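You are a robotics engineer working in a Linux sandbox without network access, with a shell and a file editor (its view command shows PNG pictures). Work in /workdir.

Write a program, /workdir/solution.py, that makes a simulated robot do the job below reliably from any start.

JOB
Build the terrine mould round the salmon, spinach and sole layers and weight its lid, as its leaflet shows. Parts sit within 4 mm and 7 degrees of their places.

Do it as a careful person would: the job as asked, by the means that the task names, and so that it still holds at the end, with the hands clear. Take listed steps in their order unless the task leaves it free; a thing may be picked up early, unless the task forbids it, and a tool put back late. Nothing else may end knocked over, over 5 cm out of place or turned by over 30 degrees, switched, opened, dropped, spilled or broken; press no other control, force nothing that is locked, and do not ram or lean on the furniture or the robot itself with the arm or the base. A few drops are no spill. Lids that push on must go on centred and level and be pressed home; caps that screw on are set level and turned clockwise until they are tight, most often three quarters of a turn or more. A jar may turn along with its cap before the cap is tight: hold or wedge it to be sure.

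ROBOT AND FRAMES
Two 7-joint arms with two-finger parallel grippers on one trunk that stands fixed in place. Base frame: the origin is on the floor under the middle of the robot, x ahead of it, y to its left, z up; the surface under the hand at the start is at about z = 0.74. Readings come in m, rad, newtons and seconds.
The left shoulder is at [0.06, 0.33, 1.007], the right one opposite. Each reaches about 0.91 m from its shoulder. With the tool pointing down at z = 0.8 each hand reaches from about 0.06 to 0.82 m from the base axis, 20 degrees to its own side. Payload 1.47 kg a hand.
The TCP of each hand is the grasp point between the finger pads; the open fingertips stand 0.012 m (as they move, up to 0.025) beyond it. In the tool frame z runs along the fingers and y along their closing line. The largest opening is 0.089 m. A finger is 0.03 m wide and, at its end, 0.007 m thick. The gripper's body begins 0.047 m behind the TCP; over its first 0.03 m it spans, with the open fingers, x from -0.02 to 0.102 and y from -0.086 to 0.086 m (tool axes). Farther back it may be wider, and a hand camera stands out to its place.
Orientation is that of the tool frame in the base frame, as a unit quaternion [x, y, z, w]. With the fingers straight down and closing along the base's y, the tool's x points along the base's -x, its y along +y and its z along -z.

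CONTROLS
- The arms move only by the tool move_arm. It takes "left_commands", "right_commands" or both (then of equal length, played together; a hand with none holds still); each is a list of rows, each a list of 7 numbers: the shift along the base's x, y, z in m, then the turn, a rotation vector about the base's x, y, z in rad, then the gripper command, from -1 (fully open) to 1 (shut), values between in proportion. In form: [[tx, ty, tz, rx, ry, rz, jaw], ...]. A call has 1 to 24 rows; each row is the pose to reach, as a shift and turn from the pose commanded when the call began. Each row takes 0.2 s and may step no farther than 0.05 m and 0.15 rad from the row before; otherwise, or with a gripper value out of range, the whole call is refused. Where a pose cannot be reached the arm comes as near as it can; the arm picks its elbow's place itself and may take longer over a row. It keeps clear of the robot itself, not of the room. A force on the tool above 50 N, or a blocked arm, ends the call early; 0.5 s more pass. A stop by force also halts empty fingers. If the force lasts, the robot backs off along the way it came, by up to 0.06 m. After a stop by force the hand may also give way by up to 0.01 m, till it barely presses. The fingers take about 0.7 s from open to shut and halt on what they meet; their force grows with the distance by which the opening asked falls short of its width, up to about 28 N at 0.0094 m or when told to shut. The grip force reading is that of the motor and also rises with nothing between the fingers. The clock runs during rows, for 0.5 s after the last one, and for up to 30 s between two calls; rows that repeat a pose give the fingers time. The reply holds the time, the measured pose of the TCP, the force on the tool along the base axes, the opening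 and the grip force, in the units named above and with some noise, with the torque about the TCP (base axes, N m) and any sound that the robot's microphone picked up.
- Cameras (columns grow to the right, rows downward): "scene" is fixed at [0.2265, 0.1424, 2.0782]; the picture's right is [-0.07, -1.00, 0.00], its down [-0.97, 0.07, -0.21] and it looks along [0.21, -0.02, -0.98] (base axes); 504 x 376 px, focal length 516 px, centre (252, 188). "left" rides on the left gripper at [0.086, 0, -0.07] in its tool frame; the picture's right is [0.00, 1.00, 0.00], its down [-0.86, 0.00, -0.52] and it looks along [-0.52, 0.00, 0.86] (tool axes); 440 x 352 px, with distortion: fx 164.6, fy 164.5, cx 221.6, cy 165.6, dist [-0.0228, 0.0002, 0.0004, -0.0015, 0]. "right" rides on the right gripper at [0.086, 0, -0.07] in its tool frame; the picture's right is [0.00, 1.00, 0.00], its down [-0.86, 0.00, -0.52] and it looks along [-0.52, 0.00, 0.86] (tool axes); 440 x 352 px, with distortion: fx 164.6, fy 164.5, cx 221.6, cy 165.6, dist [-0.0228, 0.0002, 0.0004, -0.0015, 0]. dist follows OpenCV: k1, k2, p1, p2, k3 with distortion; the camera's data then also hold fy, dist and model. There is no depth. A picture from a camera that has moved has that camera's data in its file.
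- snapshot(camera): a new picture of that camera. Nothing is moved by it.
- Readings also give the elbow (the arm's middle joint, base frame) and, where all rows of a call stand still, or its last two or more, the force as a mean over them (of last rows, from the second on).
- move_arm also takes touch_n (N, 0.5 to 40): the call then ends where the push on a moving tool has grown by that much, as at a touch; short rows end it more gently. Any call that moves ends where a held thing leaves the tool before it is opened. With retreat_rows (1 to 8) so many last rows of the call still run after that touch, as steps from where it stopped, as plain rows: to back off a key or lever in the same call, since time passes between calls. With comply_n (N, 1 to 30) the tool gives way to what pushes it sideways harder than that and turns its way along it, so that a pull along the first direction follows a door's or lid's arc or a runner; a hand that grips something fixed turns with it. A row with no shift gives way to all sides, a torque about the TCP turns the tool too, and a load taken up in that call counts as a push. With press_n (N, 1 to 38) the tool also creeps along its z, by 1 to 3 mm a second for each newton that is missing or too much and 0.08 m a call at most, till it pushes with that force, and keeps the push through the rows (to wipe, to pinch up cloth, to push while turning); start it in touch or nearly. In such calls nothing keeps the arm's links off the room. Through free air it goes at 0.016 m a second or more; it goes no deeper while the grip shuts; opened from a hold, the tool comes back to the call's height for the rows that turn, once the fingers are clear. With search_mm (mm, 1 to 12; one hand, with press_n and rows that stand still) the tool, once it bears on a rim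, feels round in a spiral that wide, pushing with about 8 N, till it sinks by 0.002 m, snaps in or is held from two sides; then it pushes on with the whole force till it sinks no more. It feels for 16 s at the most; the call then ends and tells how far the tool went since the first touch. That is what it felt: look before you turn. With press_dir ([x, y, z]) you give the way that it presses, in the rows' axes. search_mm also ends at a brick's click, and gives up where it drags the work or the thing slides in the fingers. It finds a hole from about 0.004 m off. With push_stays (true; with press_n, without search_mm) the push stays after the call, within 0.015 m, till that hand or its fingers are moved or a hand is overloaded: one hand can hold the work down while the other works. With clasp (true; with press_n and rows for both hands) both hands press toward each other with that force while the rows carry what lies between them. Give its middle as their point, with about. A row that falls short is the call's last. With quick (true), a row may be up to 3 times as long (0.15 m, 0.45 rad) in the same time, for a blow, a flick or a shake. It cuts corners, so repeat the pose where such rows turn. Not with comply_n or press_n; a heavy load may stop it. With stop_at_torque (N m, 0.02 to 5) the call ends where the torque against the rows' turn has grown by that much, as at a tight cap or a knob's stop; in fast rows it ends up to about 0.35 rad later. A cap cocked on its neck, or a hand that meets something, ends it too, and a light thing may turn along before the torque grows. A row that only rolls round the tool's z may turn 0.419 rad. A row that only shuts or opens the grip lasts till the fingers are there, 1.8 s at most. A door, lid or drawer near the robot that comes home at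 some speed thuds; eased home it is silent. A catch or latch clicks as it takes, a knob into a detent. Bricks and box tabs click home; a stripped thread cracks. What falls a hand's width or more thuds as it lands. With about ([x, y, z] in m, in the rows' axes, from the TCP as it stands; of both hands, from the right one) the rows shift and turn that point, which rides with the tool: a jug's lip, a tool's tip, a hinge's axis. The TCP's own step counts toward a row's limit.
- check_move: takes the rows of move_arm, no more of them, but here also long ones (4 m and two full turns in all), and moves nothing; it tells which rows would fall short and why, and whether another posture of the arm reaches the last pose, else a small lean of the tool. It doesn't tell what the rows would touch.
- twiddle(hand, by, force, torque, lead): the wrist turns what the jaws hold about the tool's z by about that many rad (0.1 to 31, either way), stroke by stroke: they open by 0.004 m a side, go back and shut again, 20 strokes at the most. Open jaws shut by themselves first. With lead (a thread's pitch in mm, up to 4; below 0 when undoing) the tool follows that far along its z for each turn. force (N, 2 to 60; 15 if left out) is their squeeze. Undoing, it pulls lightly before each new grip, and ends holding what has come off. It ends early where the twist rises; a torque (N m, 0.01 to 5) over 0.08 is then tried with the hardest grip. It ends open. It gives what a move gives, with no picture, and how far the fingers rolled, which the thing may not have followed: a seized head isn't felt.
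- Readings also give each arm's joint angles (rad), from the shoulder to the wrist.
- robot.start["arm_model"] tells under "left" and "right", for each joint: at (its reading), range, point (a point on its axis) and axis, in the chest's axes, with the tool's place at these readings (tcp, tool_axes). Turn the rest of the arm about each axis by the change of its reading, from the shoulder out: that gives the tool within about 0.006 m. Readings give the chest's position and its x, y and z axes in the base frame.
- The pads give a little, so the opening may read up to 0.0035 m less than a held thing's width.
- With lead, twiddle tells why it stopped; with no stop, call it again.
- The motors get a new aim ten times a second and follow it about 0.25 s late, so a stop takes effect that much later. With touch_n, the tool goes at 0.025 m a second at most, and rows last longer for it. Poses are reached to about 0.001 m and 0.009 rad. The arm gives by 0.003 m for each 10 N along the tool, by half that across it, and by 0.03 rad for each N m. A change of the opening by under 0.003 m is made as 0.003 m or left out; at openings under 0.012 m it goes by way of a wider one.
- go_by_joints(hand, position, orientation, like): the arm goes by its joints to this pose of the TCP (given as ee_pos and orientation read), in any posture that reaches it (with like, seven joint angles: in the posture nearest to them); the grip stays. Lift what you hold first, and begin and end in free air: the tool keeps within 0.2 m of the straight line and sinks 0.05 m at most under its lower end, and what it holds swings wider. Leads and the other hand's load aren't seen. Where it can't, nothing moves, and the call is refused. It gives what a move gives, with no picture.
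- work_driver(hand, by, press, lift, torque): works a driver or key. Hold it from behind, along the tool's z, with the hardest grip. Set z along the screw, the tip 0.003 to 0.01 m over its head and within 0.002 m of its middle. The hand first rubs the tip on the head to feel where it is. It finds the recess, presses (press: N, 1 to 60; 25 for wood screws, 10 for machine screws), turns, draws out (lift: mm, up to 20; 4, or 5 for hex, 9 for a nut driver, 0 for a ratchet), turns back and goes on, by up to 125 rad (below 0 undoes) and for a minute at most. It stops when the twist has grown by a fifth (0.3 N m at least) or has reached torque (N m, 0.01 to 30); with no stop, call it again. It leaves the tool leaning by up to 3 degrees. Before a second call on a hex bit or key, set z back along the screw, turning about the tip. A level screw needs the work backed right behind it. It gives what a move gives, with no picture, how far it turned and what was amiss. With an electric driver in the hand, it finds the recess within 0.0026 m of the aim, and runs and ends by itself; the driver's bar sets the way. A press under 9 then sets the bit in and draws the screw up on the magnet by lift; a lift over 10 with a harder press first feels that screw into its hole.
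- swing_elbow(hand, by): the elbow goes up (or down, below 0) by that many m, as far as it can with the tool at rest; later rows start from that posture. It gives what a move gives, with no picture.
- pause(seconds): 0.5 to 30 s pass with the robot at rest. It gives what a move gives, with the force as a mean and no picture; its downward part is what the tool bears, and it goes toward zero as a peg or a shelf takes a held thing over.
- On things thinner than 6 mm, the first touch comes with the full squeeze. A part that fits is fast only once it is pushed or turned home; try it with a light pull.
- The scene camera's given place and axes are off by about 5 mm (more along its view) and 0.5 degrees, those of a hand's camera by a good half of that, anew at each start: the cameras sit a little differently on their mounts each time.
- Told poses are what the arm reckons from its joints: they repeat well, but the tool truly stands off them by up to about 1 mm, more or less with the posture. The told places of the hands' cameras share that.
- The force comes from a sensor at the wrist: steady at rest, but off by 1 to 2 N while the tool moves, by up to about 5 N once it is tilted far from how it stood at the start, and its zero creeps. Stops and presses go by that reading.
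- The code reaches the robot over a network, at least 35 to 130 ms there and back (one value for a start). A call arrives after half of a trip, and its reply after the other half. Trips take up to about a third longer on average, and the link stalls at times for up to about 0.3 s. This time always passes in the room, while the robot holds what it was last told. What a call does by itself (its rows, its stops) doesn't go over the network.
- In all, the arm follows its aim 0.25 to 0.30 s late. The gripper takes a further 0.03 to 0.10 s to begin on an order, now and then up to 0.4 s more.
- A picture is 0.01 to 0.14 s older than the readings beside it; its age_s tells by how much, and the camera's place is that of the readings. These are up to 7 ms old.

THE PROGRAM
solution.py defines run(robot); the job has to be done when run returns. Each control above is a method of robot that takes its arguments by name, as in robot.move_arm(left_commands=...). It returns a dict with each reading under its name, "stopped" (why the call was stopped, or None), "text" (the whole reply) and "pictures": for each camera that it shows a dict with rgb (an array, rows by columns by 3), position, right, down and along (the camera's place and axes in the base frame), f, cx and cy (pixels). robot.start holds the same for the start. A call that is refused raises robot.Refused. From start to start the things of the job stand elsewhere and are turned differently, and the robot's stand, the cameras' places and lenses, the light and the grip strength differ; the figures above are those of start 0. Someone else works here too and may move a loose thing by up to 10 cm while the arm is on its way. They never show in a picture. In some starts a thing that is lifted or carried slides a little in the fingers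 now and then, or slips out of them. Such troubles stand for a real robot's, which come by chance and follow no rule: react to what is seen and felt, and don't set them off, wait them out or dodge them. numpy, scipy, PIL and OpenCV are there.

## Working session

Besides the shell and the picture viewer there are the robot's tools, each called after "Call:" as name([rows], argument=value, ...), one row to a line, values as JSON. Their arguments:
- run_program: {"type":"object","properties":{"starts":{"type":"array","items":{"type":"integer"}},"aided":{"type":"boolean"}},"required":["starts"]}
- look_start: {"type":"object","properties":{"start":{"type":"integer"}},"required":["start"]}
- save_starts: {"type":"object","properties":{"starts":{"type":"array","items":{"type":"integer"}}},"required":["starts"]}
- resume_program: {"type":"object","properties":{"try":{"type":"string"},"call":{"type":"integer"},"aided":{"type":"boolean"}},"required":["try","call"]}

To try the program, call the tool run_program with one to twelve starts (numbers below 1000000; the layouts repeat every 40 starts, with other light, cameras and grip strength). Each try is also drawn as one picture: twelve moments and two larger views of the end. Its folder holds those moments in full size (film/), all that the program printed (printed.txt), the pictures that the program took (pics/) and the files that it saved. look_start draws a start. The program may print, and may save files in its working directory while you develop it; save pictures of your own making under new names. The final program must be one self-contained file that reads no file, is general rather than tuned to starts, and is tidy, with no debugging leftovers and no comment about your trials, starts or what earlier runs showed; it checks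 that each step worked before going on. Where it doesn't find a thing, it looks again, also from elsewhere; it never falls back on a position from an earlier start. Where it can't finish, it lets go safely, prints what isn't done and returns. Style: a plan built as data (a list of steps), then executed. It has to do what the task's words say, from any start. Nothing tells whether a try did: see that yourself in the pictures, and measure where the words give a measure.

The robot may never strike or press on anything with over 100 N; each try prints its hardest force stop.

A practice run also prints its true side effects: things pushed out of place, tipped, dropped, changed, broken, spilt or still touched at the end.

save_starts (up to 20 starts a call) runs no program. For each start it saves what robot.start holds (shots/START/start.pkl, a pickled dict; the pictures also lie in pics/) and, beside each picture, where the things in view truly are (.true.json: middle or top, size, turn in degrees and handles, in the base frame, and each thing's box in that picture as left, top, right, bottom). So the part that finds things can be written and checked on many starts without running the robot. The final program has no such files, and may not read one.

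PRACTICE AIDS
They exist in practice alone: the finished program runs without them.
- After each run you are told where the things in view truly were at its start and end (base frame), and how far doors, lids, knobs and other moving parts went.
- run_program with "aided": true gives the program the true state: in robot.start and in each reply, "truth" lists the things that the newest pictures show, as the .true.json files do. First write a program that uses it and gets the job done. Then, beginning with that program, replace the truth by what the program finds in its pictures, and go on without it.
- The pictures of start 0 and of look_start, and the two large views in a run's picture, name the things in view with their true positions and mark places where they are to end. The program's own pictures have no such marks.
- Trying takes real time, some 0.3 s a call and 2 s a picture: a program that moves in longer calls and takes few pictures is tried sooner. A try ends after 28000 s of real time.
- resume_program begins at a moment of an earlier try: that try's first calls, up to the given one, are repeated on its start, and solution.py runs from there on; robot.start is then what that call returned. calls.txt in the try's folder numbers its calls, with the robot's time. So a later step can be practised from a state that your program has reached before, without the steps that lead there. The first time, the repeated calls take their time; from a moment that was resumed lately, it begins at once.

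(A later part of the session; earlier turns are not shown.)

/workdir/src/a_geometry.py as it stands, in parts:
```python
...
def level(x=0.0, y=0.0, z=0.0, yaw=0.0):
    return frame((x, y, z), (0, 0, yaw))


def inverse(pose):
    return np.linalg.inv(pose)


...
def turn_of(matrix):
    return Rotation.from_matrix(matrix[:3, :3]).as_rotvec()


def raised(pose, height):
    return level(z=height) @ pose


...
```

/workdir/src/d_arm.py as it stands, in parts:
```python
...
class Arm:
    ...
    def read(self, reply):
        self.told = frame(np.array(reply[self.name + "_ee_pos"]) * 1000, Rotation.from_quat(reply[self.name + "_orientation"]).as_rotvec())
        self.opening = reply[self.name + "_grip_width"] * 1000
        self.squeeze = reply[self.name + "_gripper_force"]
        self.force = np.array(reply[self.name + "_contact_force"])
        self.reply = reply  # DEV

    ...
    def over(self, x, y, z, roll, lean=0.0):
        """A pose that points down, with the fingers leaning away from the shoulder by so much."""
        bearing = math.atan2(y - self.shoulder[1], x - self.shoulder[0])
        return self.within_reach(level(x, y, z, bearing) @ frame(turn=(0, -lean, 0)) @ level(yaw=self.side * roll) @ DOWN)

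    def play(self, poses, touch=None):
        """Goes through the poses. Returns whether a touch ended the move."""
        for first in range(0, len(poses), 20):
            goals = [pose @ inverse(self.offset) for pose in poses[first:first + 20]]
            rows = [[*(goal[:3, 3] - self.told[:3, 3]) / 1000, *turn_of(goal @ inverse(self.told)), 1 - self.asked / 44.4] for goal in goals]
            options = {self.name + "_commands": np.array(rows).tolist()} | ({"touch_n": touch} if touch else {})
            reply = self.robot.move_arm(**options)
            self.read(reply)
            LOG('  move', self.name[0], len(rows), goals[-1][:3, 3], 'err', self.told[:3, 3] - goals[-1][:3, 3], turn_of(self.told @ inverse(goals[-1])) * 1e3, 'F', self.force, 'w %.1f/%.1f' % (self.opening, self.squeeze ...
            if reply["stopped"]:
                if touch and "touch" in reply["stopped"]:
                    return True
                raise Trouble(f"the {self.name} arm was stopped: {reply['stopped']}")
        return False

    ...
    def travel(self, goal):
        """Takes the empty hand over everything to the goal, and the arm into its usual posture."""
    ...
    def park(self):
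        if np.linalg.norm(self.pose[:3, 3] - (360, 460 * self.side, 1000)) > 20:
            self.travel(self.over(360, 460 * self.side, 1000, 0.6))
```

Call:
run_program(starts=[0,6,9])

```text
start 0: the program ran to its end; ended at 107 s after 54 calls; force stops 0; side effects: terrine salmon is still touched; picture: runs/008_start0/film.png
truly, at the start (base frame, m): mould base middle [0.581, 0.084, 0.749], turned -94.0 degrees; long wall middle [0.608, 0.348, 0.785], turned -102.0 degrees; end wall middle [0.57, 0.402, 0.785], turned -102.0 degrees; wall clamp middle [0.429, 0.221, 0.757], turned -28.0 degrees; long wall middle [0.655, 0.339, 0.785], turned -102.0 degrees; end wall middle [0.552, 0.314, 0.785], turned -102.0 degrees; wall clamp middle [0.493, 0.288, 0.761], turned 179.0 degrees; salmon layer middle [0.553, -0.154, 0.752], turned -82.0 degrees; spinach layer middle [0.63, -0.143, 0.752], turned -82.0 degrees; sole layer middle [0.476, -0.166, 0.752], turned -82.0 degrees; press lid middle [0.445, 0.064, 0.759], turned -83.0 degrees; press weight middle [0.689, 0.167, 0.755], turned -133.0 degrees; press weight middle [0.702, 0.099, 0.755], turned 13.0 degrees; draining rack middle [0.585, 0.353, 0.75], turned -102.0 degrees; fillet tray middle [0.553, -0.154, 0.744], turned -82.0 degrees; wire rack middle [0.456, 0.59, 0.755], turned -90.0 degrees
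truly, at the end (base frame, m): mould base middle [0.581, 0.084, 0.749], turned -94.0 degrees; long wall middle [0.608, 0.348, 0.785], turned -102.0 degrees; end wall middle [0.57, 0.402, 0.785], turned -102.0 degrees; wall clamp middle [0.429, 0.221, 0.757], turned -28.0 degrees; long wall middle [0.655, 0.339, 0.785], turned -102.0 degrees; end wall middle [0.552, 0.314, 0.785], turned -102.0 degrees; salmon layer middle [0.582, 0.083, 0.766], turned -94.0 degrees; spinach layer middle [0.63, -0.143, 0.752], turned -82.0 degrees; sole layer middle [0.476, -0.166, 0.752], turned -82.0 degrees; press lid middle [0.445, 0.064, 0.759], turned -83.0 degrees; press weight middle [0.689, 0.167, 0.755], turned -133.0 degrees; press weight middle [0.702, 0.099, 0.755], turned 13.0 degrees; fillet tray middle [0.553, -0.154, 0.744], turned -82.0 degrees; draining rack middle [0.585, 0.353, 0.75], turned -102.0 degrees; fish terrine leaflet middle [0.888, 0.038, 0.873], turned -100.0 degrees; press ram middle [0.611, -0.628, 0.789], turned -90.0 degrees
Not done: the left arm was stopped: stopped in row 4 (left hand): the force on the tool changed by as much as was asked; the commanded pose now lies on the row's line, as far along as the tool got

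start 6: the program ran to its end; ended at 102 s after 46 calls; force stops 0; side effects: none; picture: runs/008_start6/film.png
truly, at the start (base frame, m): mould base middle [0.577, -0.014, 0.749], turned -91.0 degrees; long wall middle [0.52, 0.215, 0.785], turned -90.0 degrees; end wall middle [0.472, 0.26, 0.785], turned -90.0 degrees; wall clamp middle [0.343, 0.205, 0.757], turned -140.0 degrees; long wall middle [0.568, 0.215, 0.785], turned -90.0 degrees; end wall middle [0.472, 0.17, 0.785], turned -90.0 degrees; wall clamp middle [0.423, 0.059, 0.757], turned -126.0 degrees; salmon layer middle [0.497, -0.273, 0.752], turned -87.0 degrees; spinach layer middle [0.575, -0.268, 0.752], turned -87.0 degrees; sole layer middle [0.419, -0.277, 0.752], turned -87.0 degrees; press lid middle [0.43, -0.083, 0.759], turned -10.0 degrees; press weight middle [0.667, 0.242, 0.755], turned -98.0 degrees; press weight middle [0.669, -0.246, 0.755], turned -16.0 degrees; draining rack middle [0.496, 0.215, 0.75], turned -90.0 degrees; fillet tray middle [0.497, -0.273, 0.744], turned -87.0 degrees; wire rack middle [0.406, 0.49, 0.755], turned -90.0 degrees
truly, at the end (base frame, m): mould base middle [0.577, -0.014, 0.749], turned -91.0 degrees; long wall middle [0.52, 0.215, 0.785], turned -90.0 degrees; end wall middle [0.472, 0.26, 0.785], turned -90.0 degrees; wall clamp middle [0.343, 0.205, 0.757], turned -140.0 degrees; long wall middle [0.568, 0.215, 0.785], turned -90.0 degrees; end wall middle [0.472, 0.17, 0.785], turned -90.0 degrees; wall clamp middle [0.423, 0.059, 0.757], turned -126.0 degrees; salmon layer middle [0.496, -0.273, 0.752], turned -87.0 degrees; spinach layer middle [0.575, -0.268, 0.752], turned -87.0 degrees; sole layer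 middle [0.419, -0.277, 0.752], turned -87.0 degrees; press lid middle [0.43, -0.083, 0.759], turned -10.0 degrees; press weight middle [0.667, 0.242, 0.755], turned -98.0 degrees; press weight middle [0.669, -0.246, 0.755], turned -16.0 degrees; fillet tray middle [0.497, -0.273, 0.744], turned -87.0 degrees; wire rack middle [0.406, 0.49, 0.755], turned -90.0 degrees; spirit burner middle [0.456, 0.637, 0.758], turned -90.0 degrees
Not done: the right arm was stopped: stopped in row 3 (right hand): the held thing left the tool; the commanded pose is now the measured one

start 9: the program ran to its end; ended at 117 s after 55 calls; force stops 0; side effects: terrine salmon is still touched; picture: runs/008_start9/film.png
truly, at the start (base frame, m): mould base middle [0.586, 0.025, 0.749], turned -90.0 degrees; long wall middle [0.541, 0.297, 0.785], turned -82.0 degrees; end wall middle [0.488, 0.335, 0.785], turned -82.0 degrees; wall clamp middle [0.711, 0.149, 0.757], turned 38.0 degrees; long wall middle [0.589, 0.303, 0.785], turned -82.0 degrees; end wall middle [0.5, 0.245, 0.785], turned -82.0 degrees; wall clamp middle [0.426, 0.12, 0.757], turned -148.0 degrees; salmon layer middle [0.545, -0.194, 0.752], turned -92.0 degrees; spinach layer middle [0.623, -0.196, 0.752], turned -92.0 degrees; sole layer middle [0.467, -0.192, 0.752], turned -92.0 degrees; press lid middle [0.445, -0.009, 0.759], turned 36.0 degrees; press weight middle [0.706, 0.055, 0.755], turned 165.0 degrees; press weight middle [0.759, -0.214, 0.755], turned -99.0 degrees; fillet tray middle [0.545, -0.194, 0.744], turned -92.0 degrees; draining rack middle [0.518, 0.293, 0.75], turned -82.0 degrees; strainer basket middle [0.731, -0.634, 0.781], turned -90.0 degrees
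truly, at the end (base frame, m): mould base middle [0.586, 0.025, 0.749], turned -90.0 degrees; long wall middle [0.541, 0.297, 0.785], turned -82.0 degrees; end wall middle [0.488, 0.335, 0.785], turned -82.0 degrees; wall clamp middle [0.711, 0.149, 0.757], turned 38.0 degrees; long wall middle [0.589, 0.303, 0.785], turned -82.0 degrees; end wall middle [0.5, 0.245, 0.785], turned -82.0 degrees; wall clamp middle [0.426, 0.12, 0.757], turned -148.0 degrees; salmon layer middle [0.586, 0.025, 0.766], turned -90.0 degrees; spinach layer middle [0.623, -0.196, 0.752], turned -92.0 degrees; sole layer middle [0.467, -0.192, 0.752], turned -92.0 degrees; press lid middle [0.445, -0.009, 0.759], turned 36.0 degrees; press weight middle [0.706, 0.055, 0.755], turned 165.0 degrees; press weight middle [0.759, -0.214, 0.755], turned -99.0 degrees; fillet tray middle [0.545, -0.194, 0.744], turned -92.0 degrees; draining rack middle [0.518, 0.293, 0.75], turned -82.0 degrees; wire rack middle [0.456, 0.54, 0.755], turned -90.0 degrees
Not done: the right arm was stopped: stopped in row 6 (right hand): the force on the tool changed by as much as was asked; the commanded pose now lies on the row's line, as far along as the tool got
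```

```bash
cd /workdir && grep -v "^  look\|^  joints" runs/008_start0/log.txt | cut -c1-210 | sed -n '1,200p' | grep -v "candidate" | tail -52; echo; tail -12 runs/008_start6/log.txt | cut -c1-230
```

```text
locate base [582.  84. 740.] 87 0.31
  move r 2 [582.  84. 885.] err [ 0.4 -0.4  0.4] [-0.   0.  -0.5] F [0.2 0.5 0.6] w 88.8/0.2 q [ 0.4  0.8  0.4  1.1 -0.3  1.2 -2.4] t 28.8  [("right joints allow a turn about the tool's z of", [5.934, -0.698])]
  move r 15 [582.  84. 885.] err [ 0.8 -0.1 -0.1] [0.4 5.6 1.4] F [0.4 0.  0.4] w 88.8/0.1 q [ 0.6  0.8  0.   1.1 -0.   1.2 -0.7] t 32.5  [("right joints allow a turn about the tool's z of", [4.014, -2.618])]
  move r 16 [582.  84. 885.] err [0.  0.4 0.2] [-2.   0.4 -4.6] F [ 0.2  0.4 -0.1] w 88.8/0.0 q [ 0.8  0.8 -0.3  1.1  0.2  1.2  1. ] t 36.5  [("right joints allow a turn about the tool's z of", [2.269, -4.363])
calibrate right [581.6  85.1 740. ] 0.79 [ 0.6 -0.8 -3.6] [-3.6 -3.7 -1.8] fingers [0.1 0.8 0. ] 0.31
  move r 3 [582.   84.4 945. ] err [-0.1 -0.7  0.6] [0. 0. 2.] F [-0.3  0.1  0.3] w 88.8/0.0 q [ 0.8  0.8 -0.3  1.   0.2  1.4  1. ] t 38.6  [("right joints allow a turn about the tool's z of", [2.269, -4.363])]
  move l 2 [581.6  85.1 885. ] err [-0.7  1.5  0.4] [ 0.3 -4.   6.8] F [0.2 0.1 0.7] w 88.8/0.0 q [ 0.2  0.4  0.3  1.7 -0.1  1.  -2.4] t 46.1  [("left joints allow a turn about the tool's z of", [0.698, -6.109]
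  move l 15 [581.6  85.1 885. ] err [ 0.2  0.1 -0.5] [2.8 0.5 1.9] F [0.3 0.2 0.2] w 88.8/0.1 q [ 0.5  0.4 -0.   1.7  0.   1.  -0.7] t 49.8  [("left joints allow a turn about the tool's z of", [2.443, -4.363])]
  move l 16 [581.6  85.1 885. ] err [-0.2  0.5  0.5] [1.3 2.5 0.2] F [0.  0.3 0. ] w 88.8/0.1 q [ 0.7  0.4 -0.3  1.7  0.1  1.   1. ] t 53.7  [("left joints allow a turn about the tool's z of", [4.712, -2.618])]
calibrate left [580.9  85.6 740. ] 0.77 [ 1.7 -0.5 -1.1] [-2.8 -3.1 -1.7] fingers [-0.   1.2  0.4] 0.27
locate tray [ 554. -152.  740.] 99 0.44
locate salmon layer [ 552.7 -153.2  744.8] 98 0.29
locate spinach layer [ 630.  -142.3  744.6] 98 0.41
locate sole layer [ 475.7 -164.4  745. ] 98 0.45
locate rack [584. 354. 740.] -102 0.21
locate clamp [427.8 222.  741.1] 62 0.33
locate clamp [427.5 221.6 741.1] 62 0.33
locate weight [703.7  99.4 740. ] 15 0.39
locate weight [690.7 167.8 739.9] 15 0.39
locate lid [445.6  65.3 740.2] 98 0.19

CHOOSE salmon layer [ 552.7 -153.2  744.8] [ 0.  0. 18.] left cost 0.1 tilt 0 depth 14.5
  move l 2 [581.4  85.6 885.5] err [ 0.  -0.1  0.2] [-0.   0.  -4.4] F [-0.3  0.2  0.2] w 60.8/0.0 q [ 0.7  0.4 -0.3  1.7  0.1  1.   1. ] t 83.1  [("left joints allow a turn about the tool's z of", [4.712, -2.6
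  move l 3 [581.4  85.5 945. ] err [-0.3 -0.1  0.1] [-1.3 -2.5  1.9] F [0.  0.  0.4] w 60.8/0.0 q [ 0.7  0.4 -0.3  1.6  0.1  1.2  1. ] t 84.3  [("left joints allow a turn about the tool's z of", [4.189, -2.618]
  move l 3 [ 553.9 -153.   845.1] err [0.2 0.3 0.3] [ 0.4  2.8 -0.8] F [0.2 0.1 0.5] w 60.8/0.0 q [ 0.8  0.9  0.   1.  -0.   1.2 -0.6] t 88.2  [("left joints allow a turn about the tool's z of", [2.618, -4.014]
sight salmon layer [ 552.1 -151.9  744.4] [-0.6  1.3 -0.4] [-0.5 -0.1  2.6] 0.8
  move l 4 [ 553.3 -151.7  790.3] err [ 0.4 -0.4 -0.2] [ 1.5 -5.5  5.1] F [-0.1 -0.1  0.5] w 60.8/0.1 q [ 0.8  1.   0.   1.1 -0.   1.1 -0.6] t 89.8  [("left joints allow a turn about the tool's z of", [2.618, -
sight salmon layer [ 552.1 -152.6  744.4] [ 0.  -0.7 -0. ] [1.1 0.1 2.6] 0.93
  move l 2 [ 553.3 -152.4  786.3] err [-0.4  0.5 -0.5] [1.2 1.5 2.5] F [ 0.2 -0.1  0.6] w 60.8/0.1 q [ 0.8  1.   0.   1.1 -0.   1.1 -0.6] t 90.9  [("left joints allow a turn about the tool's z of", [2.618, -4.0
  move l 6 [ 553.3 -152.4  772.8] err [-0.1 -0.3 -0.1] [-1.8  4.1 -3.2] F [0.5 0.  0.3] w 60.8/0.0 q [ 0.7  1.   0.   1.1 -0.   1.1 -0.6] t 92.7  [("left joints allow a turn about the tool's z of", [2.618, -4.0
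  move l 2 [ 553.3 -152.4  769.8] err [-0.2 -0.4 -0.4] [-2.5 -5.8 -3.2] F [-0.1 -0.1  0.9] w 60.8/0.1 q [ 0.8  1.   0.   1.1 -0.   1.1 -0.6] t 93.7  [("left joints allow a turn about the tool's z of", [2.618, -
  move l 2 [ 553.1 -152.8  769.4] err [-0.2 -0.1  0.8] [ 0.  0. -0.] F [-0.2 -0.7  1. ] w 46.8/4.0 q [ 0.8  1.   0.   1.1 -0.   1.1 -0.6] t 94.9  [("left joints allow a turn about the tool's z of", [2.618, -4.0
load salmon layer [-0.3 -0.2 -3.3] [ 0.  -1.2  0.2] 0.89 [-0.4 -0.2 -1.9] [  0.  -30.3  -0.2] 0.84
  move l 3 [ 552.9 -152.9  790.2] err [ 0.4  0.2 -0.1] [-0.  0.  0.] F [ 0.3  0.  -1.1] w 46.4/4.2 q [ 0.8  1.   0.   1.1 -0.   1.1 -0.6] t 96.3  [("left joints allow a turn about the tool's z of", [2.618, -4.0
  move l 2 [ 553.3 -152.7  825.3] err [ 0.1  0.3 -0.6] [-0.  0.  0.] F [ 0.4  0.4 -0.9] w 46.4/4.1 q [ 0.7  0.9  0.   1.  -0.   1.2 -0.6] t 97.3  [("left joints allow a turn about the tool's z of", [2.618, -4.0
  move l 8 [582.   85.2 825.3] err [0.1 0.4 0.3] [1.  3.8 6.4] F [ 0.2  0.4 -0.8] w 46.4/4.8 q [ 0.4  0.5  0.   1.8 -0.   0.9 -1.2] t 99.6  [("left joints allow a turn about the tool's z of", [2.443, -4.887])]
  move l 2 [582.   85.2 805. ] err [ 0.1 -0.4 -0.1] [ 2.2 -3.3 -3.5] F [ 0.2 -0.1 -0.7] w 46.4/4.2 q [ 0.4  0.5  0.   1.8 -0.   0.8 -1.2] t 100.7  [("left joints allow a turn about the tool's z of", [2.443, -4.
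load salmon layer [-0.1  0.2 -0.9] [ 0.3 -2.1  1.2] 0.59 [-0.5  0.4 -1.5] [  0.2 -13.8   0.3] 0.76
mould [580.7  85.2 740.3] [-0.5  0.2  0.3] [ 1.  -0.7 -2.2] 0.59
  move l 4 [582.1  84.9 790.2] err [-0.3  0.6 -0. ] [-4.9 -1.   1.4] F [-0.2 -0.1 -0.8] w 46.4/4.2 q [ 0.4  0.6  0.   1.8 -0.   0.8 -1.2] t 102.5  [("left joints allow a turn about the tool's z of", [2.443, -4.
load salmon layer [-0.  -0.1 -0.9] [-0.2 -0.7  0.6] 0.51 [ 2.1 -0.1 -3.4] [ -0.1 -18.8  -0.7] 0.8
mould [580.5  84.6 740.2] [-0.6  0.2 -0.1] [-0.1 -1.3  2.4] 0.64
  move l 3 [581.5  84.2 787.1] err [ 0.4 -0.2  0.2] [ 1.1  7.  -1.6] F [ 0.1  0.1 -0.7] w 46.4/4.6 q [ 0.4  0.6  0.   1.8 -0.   0.8 -1.2] t 103.9  [("left joints allow a turn about the tool's z of", [2.443, -4.
  move l 4 [581.5  84.2 785.1] err [-0.4  0.1 -0.1] [ 0.9 -1.5 -3.1] F [ 0.1  0.  -0.8] w 46.4/4.1 q [ 0.4  0.6  0.   1.8 -0.   0.8 -1.2] t 105.3  [("left joints allow a turn about the tool's z of", [2.443, -4.
  move l 7 [581.5  84.2 780.1] err [-0.3  0.   4.2] [ 0.9 -1.5 -0.3] F [ 0.  -0.1  0.1] w 46.4/4.1 q [ 0.4  0.6  0.   1.8 -0.   0.8 -1.2] t 106.6 stopped in row 4 (left hand): the force on the tool changed by a
TROUBLE the left arm was stopped: stopped in row 4 (left hand): the force on the tool changed by as much as was asked; the commanded pose now lies on the row's line, as far along as the tool got
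cpu 33

  move r 4 [ 495.5 -271.1  789.9] err [-0.8  0.1 -0.1] [-3.2 -1.2  3.4] F [0.2 0.1 0.1] w 60.8/0.0 q [ 0.   0.2  0.1  2.4 -0.1  0.6  1.7] t 95.1  [("right joints allow a turn about the tool's z of", [1.396, -5.411])]
  look 15 fit# 15
sight salmon layer [ 496.2 -272.8  744. ] [ 0.4 -1.7 -0. ] [0.1 0.1 1.3] 0.94
  move r 2 [ 495.9 -272.8  785.8] err [ 1.1 -0.3 -0.3] [ 3.8 -2.5  0.6] F [0.1 0.2 0.1] w 60.8/0.0 q [-0.   0.2  0.1  2.4 -0.   0.6  1.7] t 96.2  [("right joints allow a turn about the tool's z of", [1.396, -5.411])]
  move r 6 [ 495.9 -272.8  772.3] err [-0.4 -0.2 -0.3] [-3.2 -4.1 -6.4] F [0.  0.1 0. ] w 60.8/0.0 q [ 0.   0.3  0.1  2.4 -0.1  0.5  1.7] t 98.1  [("right joints allow a turn about the tool's z of", [2.094, -5.411])]
  move r 2 [ 495.9 -272.8  769.3] err [0.4 1.  1.2] [3.7 3.2 2.1] F [-0.4  0.   0.1] w 60.8/0.0 q [ 0.   0.3  0.1  2.4 -0.1  0.5  1.7] t 99.1  [("right joints allow a turn about the tool's z of", [2.094, -5.411])]
  move r 2 [ 496.3 -271.8  770.5] err [ 0.1  0.2 -1. ] [0. 0. 0.] F [0.5 0.1 0.3] w 46.3/4.1 q [ 0.   0.3  0.1  2.4 -0.1  0.5  1.7] t 100.3  [("right joints allow a turn about the tool's z of", [2.094, -5.411])]
  look 16 fit# 16
load salmon layer [ 0.1  0.1 -1. ] [ 0.  -0.5  1.8] 0.87 [ 0.1 -0.  -0.2] [ -0.1 -17.8   0. ] 0.91
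  move r 3 [ 496.4 -271.6  789.5] err [-0.9 -0.4  0.3] [ 1.5 -1.4 -0. ] F [0.2 0.  0.1] w 44.0/0.0 q [ 0.   0.2  0.1  2.4 -0.   0.6  1.7] t 101.9 stopped in row 3 (right hand): the held thing left the tool; the commanded pose is n
TROUBLE the right arm was stopped: stopped in row 3 (right hand): the held thing left the tool; the commanded pose is now the measured one
cpu 31
```

```bash
cd /workdir && sed -i "s/and 'mean' not in k\]/and 'mean' not in k and 'allow' not in k]/" src/d_arm.py && cat src/a_geometry.py src/b_parts.py src/c_vision.py src/d_arm.py > solution.py && cat >> solution.py <<'E'
LOG=lambda *a:None
def run(robot):
    np.set_printoptions(precision=2,suppress=True,linewidth=200)
    f=open('log.txt','w')
    R=Arm(robot,'right'); R.park(); a=Arm(robot,'left')
    rec=[]
    for roll,xy in ((1.9,(580,60)),(0.6,(640,0))):
        a.travel(a.over(*xy,945,roll))
        cmd=a.over(*xy,945,roll)
        def go(goal,n,tag,hold=0,**kw):
            nonlocal cmd
            d=goal[:3,3]-cmd[:3,3]; w=turn_of(goal@inverse(cmd))
            rows=[[*(d*k/n/1000),*(w*k/n),0.0] for k in range(1,n+1)]; rows+=rows[-1:]*hold
            r=robot.move_arm(left_commands=np.array(rows).tolist(),**kw); a.read(r); cmd=goal
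            print(tag,goal[:3,3]-(*xy,900),a.told[:3,3]-goal[:3,3],turn_of(a.told@inverse(goal))*1e3,np.array(r['left_joint angles'])*1e3,r['stopped'] or '',file=f)
        go(cmd,1,'hold'); go(cmd,3,'hold')
        go(raised(cmd,-45),3,'down')
        for k in range(3): go(cmd,3,'hold')
        for k in range(6): go(raised(cmd,-2),2,'d2')
        for k in range(4): go(raised(cmd,-2),3,'d2t',touch_n=3)
        for k in range(3): go(raised(cmd,-2),2,'d2h',hold=4)
        for k in range(5): go(level(x=.3)@cmd,1,'x')
        for k in range(5): go(level(y=.3)@cmd,1,'y')
        for k in range(5): c=cmd.copy(); c[:3,:3]=level(yaw=.002)[:3,:3]@c[:3,:3]; go(c,1,'yaw')
        for k in range(4): go(raised(cmd,-8),3,'d8')
    f.close()
E
```

```text
(no output)
```

Call:
run_program(starts=[6])

```text
start 6: the program ran to its end; ended at 90 s after 80 calls; force stops 0; side effects: none; picture: runs/009_start6/film.png
truly, at the start (base frame, m): mould base middle [0.577, -0.014, 0.749], turned -91.0 degrees; long wall middle [0.52, 0.215, 0.785], turned -90.0 degrees; end wall middle [0.472, 0.26, 0.785], turned -90.0 degrees; wall clamp middle [0.343, 0.205, 0.757], turned -140.0 degrees; long wall middle [0.568, 0.215, 0.785], turned -90.0 degrees; end wall middle [0.472, 0.17, 0.785], turned -90.0 degrees; wall clamp middle [0.423, 0.059, 0.757], turned -126.0 degrees; salmon layer middle [0.497, -0.273, 0.752], turned -87.0 degrees; spinach layer middle [0.575, -0.268, 0.752], turned -87.0 degrees; sole layer middle [0.419, -0.277, 0.752], turned -87.0 degrees; press lid middle [0.43, -0.083, 0.759], turned -10.0 degrees; press weight middle [0.667, 0.242, 0.755], turned -98.0 degrees; press weight middle [0.669, -0.246, 0.755], turned -16.0 degrees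; draining rack middle [0.496, 0.215, 0.75], turned -90.0 degrees; fillet tray middle [0.497, -0.273, 0.744], turned -87.0 degrees; wire rack middle [0.406, 0.49, 0.755], turned -90.0 degrees
truly, at the end (base frame, m): mould base middle [0.577, -0.014, 0.749], turned -91.0 degrees; long wall middle [0.52, 0.215, 0.785], turned -90.0 degrees; end wall middle [0.472, 0.26, 0.785], turned -90.0 degrees; wall clamp middle [0.343, 0.205, 0.757], turned -140.0 degrees; long wall middle [0.568, 0.215, 0.785], turned -90.0 degrees; end wall middle [0.472, 0.17, 0.785], turned -90.0 degrees; wall clamp middle [0.423, 0.059, 0.757], turned -126.0 degrees; salmon layer middle [0.497, -0.273, 0.752], turned -87.0 degrees; spinach layer middle [0.575, -0.268, 0.752], turned -87.0 degrees; sole layer middle [0.419, -0.277, 0.752], turned -87.0 degrees; press lid middle [0.43, -0.083, 0.759], turned -10.0 degrees; press weight middle [0.667, 0.242, 0.755], turned -98.0 degrees; press weight middle [0.669, -0.246, 0.755], turned -16.0 degrees; fish terrine leaflet middle [0.819, -0.054, 0.873], turned -87.0 degrees; draining rack middle [0.496, 0.215, 0.75], turned -90.0 degrees; fillet tray middle [0.497, -0.273, 0.744], turned -87.0 degrees
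```

```bash
cd /workdir && cat runs/009_start6/log.txt | sed 's/  */ /g'
```

```text
hold [ 0. 0. 45.] [-0.3 0.1 0.2] [0.21 2.82 2.15] [ 428. 408. 63. 1566. -26. 1169. -1223.] 
hold [ 0. 0. 45.] [-0.3 0.1 0.2] [-1.31 1.52 2.15] [ 428. 408. 63. 1566. -26. 1169. -1223.] 
down [0. 0. 0.] [-0.1 -0.4 -0.6] [0.21 2.82 2.15] [ 424. 449. 66. 1641. -31. 1056. -1220.] 
hold [0. 0. 0.] [-0.2 -0.4 -0.4] [-1.31 1.52 2.15] [ 424. 447. 66. 1641. -31. 1054. -1220.] 
hold [0. 0. 0.] [-0.2 -0.4 -0.4] [-1.31 1.52 2.15] [ 424. 447. 66. 1641. -31. 1054. -1220.] 
hold [0. 0. 0.] [-0.2 -0.4 -0.4] [0.21 2.82 2.15] [ 424. 447. 66. 1641. -31. 1054. -1220.] 
d2 [ 0. 0. -2.] [-0.2 -0.3 -0.2] [0.21 2.82 2.15] [ 424. 450. 66. 1642. -31. 1051. -1220.] 
d2 [ 0. 0. -4.] [-0.1 -0.2 0.1] [0.21 2.82 2.15] [ 424. 452. 66. 1646. -31. 1045. -1220.] 
d2 [ 0. 0. -6.] [ 0.1 -0.3 0.2] [0.21 2.82 2.15] [ 424. 456. 66. 1646. -33. 1042. -1220.] 
d2 [ 0. 0. -8.] [ 0.1 -0.4 0.1] [0.21 2.82 2.15] [ 424. 457. 66. 1649. -33. 1037. -1220.] 
d2 [ 0. 0. -10.] [ 0.2 0.5 -0.2] [0.21 2.82 2.15] [ 422. 459. 66. 1653. -33. 1031. -1220.] 
d2 [ 0. 0. -12.] [0.1 0.3 0.2] [0.21 2.82 2.15] [ 422. 461. 66. 1656. -33. 1028. -1220.] 
d2t [ 0. 0. -14.] [-0.1 0.4 -0.1] [0.21 2.82 2.15] [ 422. 463. 66. 1660. -33. 1021. -1220.] 
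d2t [ 0. 0. -16.] [-0.1 0.2 -0.1] [0.21 2.82 2.15] [ 422. 464. 66. 1662. -33. 1018. -1220.] 
d2t [ 0. 0. -18.] [-0.1 0.4 -0.2] [0.21 2.82 2.15] [ 422. 468. 66. 1663. -33. 1012. -1220.] 
d2t [ 0. 0. -20.] [0.2 0.1 0.2] [-1.31 1.52 2.15] [ 422. 469. 66. 1665. -35. 1009. -1220.] 
d2h [ 0. 0. -22.] [0.2 0. 0.2] [-1.31 1.52 2.15] [ 422. 473. 66. 1669. -35. 1004. -1220.] 
d2h [ 0. 0. -24.] [0.3 0. 0.2] [-1.31 1.52 2.15] [ 422. 475. 66. 1669. -35. 998. -1218.] 
d2h [ 0. 0. -26.] [0.4 0. 0.1] [-1.31 1.52 2.15] [ 422. 478. 66. 1670. -35. 995. -1218.] 
x [ 0.3 0. -26. ] [0.1 0. 0.1] [-1.31 1.52 2.15] [ 422. 478. 66. 1670. -35. 995. -1218.] 
x [ 0.6 0. -26. ] [-0.2 0. 0.1] [-1.31 1.52 2.15] [ 422. 478. 66. 1670. -35. 995. -1218.] 
x [ 0.9 0. -26. ] [-0.5 0. 0.1] [-1.31 1.52 2.15] [ 422. 478. 66. 1670. -35. 995. -1218.] 
x [ 1.2 0. -26. ] [ 0.2 -0.3 0. ] [-1.31 1.52 2.15] [ 422. 482. 66. 1667. -35. 997. -1220.] 
x [ 1.5 0. -26. ] [-0.1 -0.3 0. ] [-1.31 1.52 2.15] [ 422. 482. 66. 1667. -35. 997. -1220.] 
y [ 1.5 0.3 -26. ] [-0.1 -0.6 0. ] [-1.31 1.52 2.15] [ 422. 482. 66. 1667. -35. 997. -1220.] 
y [ 1.5 0.6 -26. ] [0. 0.3 0. ] [-1.31 1.52 2.15] [ 421. 480. 66. 1669. -35. 995. -1222.] 
y [ 1.5 0.9 -26. ] [-0.1 -0.1 0.1] [-1.31 1.52 2.15] [ 421. 480. 66. 1669. -35. 995. -1222.] 
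y [ 1.5 1.2 -26. ] [-0.1 -0.4 0. ] [-1.31 1.52 2.15] [ 421. 480. 66. 1669. -35. 995. -1222.] 
y [ 1.5 1.5 -26. ] [0.2 0.3 0. ] [-1.31 1.52 2.15] [ 419. 478. 66. 1670. -35. 995. -1223.] 
yaw [ 1.5 1.5 -26. ] [0.2 0.3 0. ] [-1.31 1.51 0.15] [ 419. 478. 66. 1670. -35. 995. -1223.] 
yaw [ 1.5 1.5 -26. ] [0.2 0.3 0. ] [-1.31 1.51 -1.85] [ 419. 478. 66. 1670. -35. 995. -1223.] 
yaw [ 1.5 1.5 -26. ] [0.2 0.3 0. ] [-1.31 1.51 -3.85] [ 419. 478. 66. 1670. -35. 995. -1223.] 
yaw [ 1.5 1.5 -26. ] [0.2 0.2 0. ] [0.2 2.82 1.3 ] [ 421. 478. 65. 1670. -35. 995. -1215.] 
yaw [ 1.5 1.5 -26. ] [0.2 0.3 0. ] [ 0.2 2.82 -0.7 ] [ 421. 478. 65. 1670. -35. 995. -1215.] 
d8 [ 1.5 1.5 -34. ] [ 0.5 0.1 -0.1] [-1.31 1.51 -0.7 ] [ 421. 490. 65. 1677. -35. 976. -1213.] 
d8 [ 1.5 1.5 -42. ] [-0.3 0.2 -1.1] [ 0.2 2.82 -0.7 ] [ 419. 501. 66. 1686. -37. 956. -1213.] 
d8 [ 1.5 1.5 -50. ] [ 0.5 0. -0.2] [ 0.2 2.82 -0.7 ] [ 419. 511. 66. 1693. -38. 939. -1211.] 
d8 [ 1.5 1.5 -58. ] [-0.3 -0.1 0.1] [ 0.2 2.82 -0.7 ] [ 419. 522. 66. 1702. -40. 922. -1210.] 
hold [ 0. 0. 45.] [0.1 0.2 0.4] [ 4. 0.17 -0.95] [ 354. 784. 304. 995. -220. 1393. -2447.] 
hold [ 0. 0. 45.] [0.1 0.1 0.3] [ 4. 0.17 -0.95] [ 354. 784. 304. 995. -220. 1393. -2447.] 
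down [0. 0. 0.] [0.5 0.1 0.3] [ 4.08 -1.83 -0.95] [ 340. 794. 304. 1108. -229. 1271. -2435.] 
hold [0. 0. 0.] [ 0.1 -0.1 0.1] [ 4. 0.17 -0.95] [ 340. 792. 304. 1112. -229. 1269. -2435.] 
hold [0. 0. 0.] [ 0.1 -0. 0. ] [ 4. 0.17 -0.95] [ 340. 792. 304. 1112. -229. 1269. -2435.] 
hold [0. 0. 0.] [ 0.1 -0.1 0. ] [ 4. 0.17 -0.95] [ 340. 792. 304. 1112. -229. 1269. -2435.] 
d2 [ 0. 0. -2.] [ 0.1 -0. 0. ] [ 4. 0.17 -0.95] [ 340. 794. 304. 1115. -229. 1265. -2435.] 
d2 [ 0. 0. -4.] [ 0. -0.2 -0.2] [ 4. 0.17 -0.95] [ 339. 796. 304. 1119. -230. 1260. -2433.] 
d2 [ 0. 0. -6.] [ 0.1 -0.3 -0.2] [ 4. 0.17 -0.95] [ 339. 798. 304. 1122. -230. 1257. -2433.] 
d2 [ 0. 0. -8.] [ 0.2 -0.3 -0.4] [ 4. 0.17 -0.95] [ 339. 799. 304. 1126. -230. 1251. -2433.] 
d2 [ 0. 0. -10.] [ 0.2 -0.2 -0.1] [ 4. 0.17 -0.95] [ 339. 799. 304. 1129. -230. 1246. -2431.] 
d2 [ 0. 0. -12.] [ 0. -0.3 0. ] [ 4. 0.17 -0.95] [ 339. 801. 304. 1133. -232. 1241. -2431.] 
d2t [ 0. 0. -14.] [ 0.1 -0.5 -0.1] [ 4. 0.17 -0.95] [ 339. 803. 304. 1136. -232. 1237. -2431.] 
d2t [ 0. 0. -16.] [ 0. -0.3 0. ] [ 4. 0.17 -0.95] [ 337. 805. 302. 1140. -232. 1232. -2431.] 
d2t [ 0. 0. -18.] [ 0.1 -0.3 0.2] [ 4. 0.17 -0.95] [ 337. 805. 302. 1143. -234. 1227. -2429.] 
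d2t [ 0. 0. -20.] [ 0.2 -0.5 0.3] [ 4. 0.17 -0.95] [ 337. 808. 302. 1145. -234. 1223. -2429.] 
d2h [ 0. 0. -22.] [0.1 0.5 0.4] [ 4. 0.17 -0.95] [ 335. 806. 302. 1150. -234. 1218. -2429.] 
d2h [ 0. 0. -24.] [0.6 0.4 0.1] [ 4. 0.17 -0.95] [ 335. 810. 302. 1154. -236. 1213. -2429.] 
d2h [ 0. 0. -26.] [-0.5 0. 0.1] [ 4. 0.17 -0.95] [ 333. 806. 302. 1162. -236. 1206. -2428.] 
x [ 0.3 0. -26. ] [0.2 0.5 0. ] [ 4. 0.17 -0.95] [ 335. 812. 302. 1155. -236. 1210. -2429.] 
x [ 0.6 0. -26. ] [-0.1 0.4 0.3] [ 4. 0.17 -0.95] [ 335. 812. 302. 1155. -236. 1210. -2429.] 
x [ 0.9 0. -26. ] [-0.4 0.5 0.3] [ 4. 0.17 -0.95] [ 335. 812. 302. 1155. -236. 1210. -2429.] 
x [ 1.2 0. -26. ] [0.2 0.4 0. ] [ 4. 0.17 -0.95] [ 335. 815. 302. 1148. -236. 1211. -2431.] 
x [ 1.5 0. -26. ] [-0.1 0.4 0. ] [ 4. 0.17 -0.95] [ 335. 815. 302. 1148. -236. 1211. -2431.] 
y [ 1.5 0.3 -26. ] [-0.1 0.1 0. ] [ 4. 0.17 -0.95] [ 335. 815. 302. 1148. -236. 1211. -2431.] 
y [ 1.5 0.6 -26. ] [-0.1 -0.2 0. ] [ 4. 0.17 -0.95] [ 335. 815. 302. 1148. -236. 1211. -2431.] 
y [ 1.5 0.9 -26. ] [-0.1 -0.5 0. ] [ 4. 0.17 -0.95] [ 335. 815. 302. 1148. -236. 1211. -2431.] 
y [ 1.5 1.2 -26. ] [0. 0.1 0.1] [ 4. 0.17 -0.95] [ 333. 813. 302. 1152. -236. 1210. -2431.] 
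y [ 1.5 1.5 -26. ] [ 0. -0.3 0.1] [ 4. 0.17 -0.95] [ 333. 813. 302. 1152. -236. 1210. -2431.] 
yaw [ 1.5 1.5 -26. ] [ 0. -0.3 0.1] [ 4. 0.17 -2.95] [ 333. 813. 302. 1152. -236. 1210. -2431.] 
yaw [ 1.5 1.5 -26. ] [ 0. -0.3 0.1] [ 4. 0.17 -4.95] [ 333. 813. 302. 1152. -236. 1210. -2431.] 
yaw [ 1.5 1.5 -26. ] [ 0. -0.2 0.1] [4. 0.18 1.04] [ 333. 813. 300. 1152. -236. 1210. -2424.] 
yaw [ 1.5 1.5 -26. ] [ 0. -0.3 0.1] [ 4. 0.18 -0.96] [ 333. 813. 300. 1152. -236. 1210. -2424.] 
yaw [ 1.5 1.5 -26. ] [ 0. -0.3 0.1] [ 4. 0.19 -2.96] [ 333. 813. 300. 1152. -236. 1210. -2424.] 
d8 [ 1.5 1.5 -34. ] [ 0.1 -0.4 -0.1] [ 4. 0.19 -2.96] [ 333. 820. 298. 1162. -237. 1192. -2421.] 
d8 [ 1.5 1.5 -42. ] [ 0.2 -0.5 0.2] [ 4. 0.19 -2.96] [ 333. 827. 298. 1173. -241. 1176. -2419.] 
d8 [ 1.5 1.5 -50. ] [-0.1 -0.3 0. ] [ 4. 0.19 -2.96] [ 332. 834. 297. 1185. -243. 1157. -2417.] 
d8 [ 1.5 1.5 -58. ] [-0.3 -0.1 0.1] [ 4. 0.19 -2.96] [ 330. 841. 297. 1196. -246. 1140. -2416.] 
```

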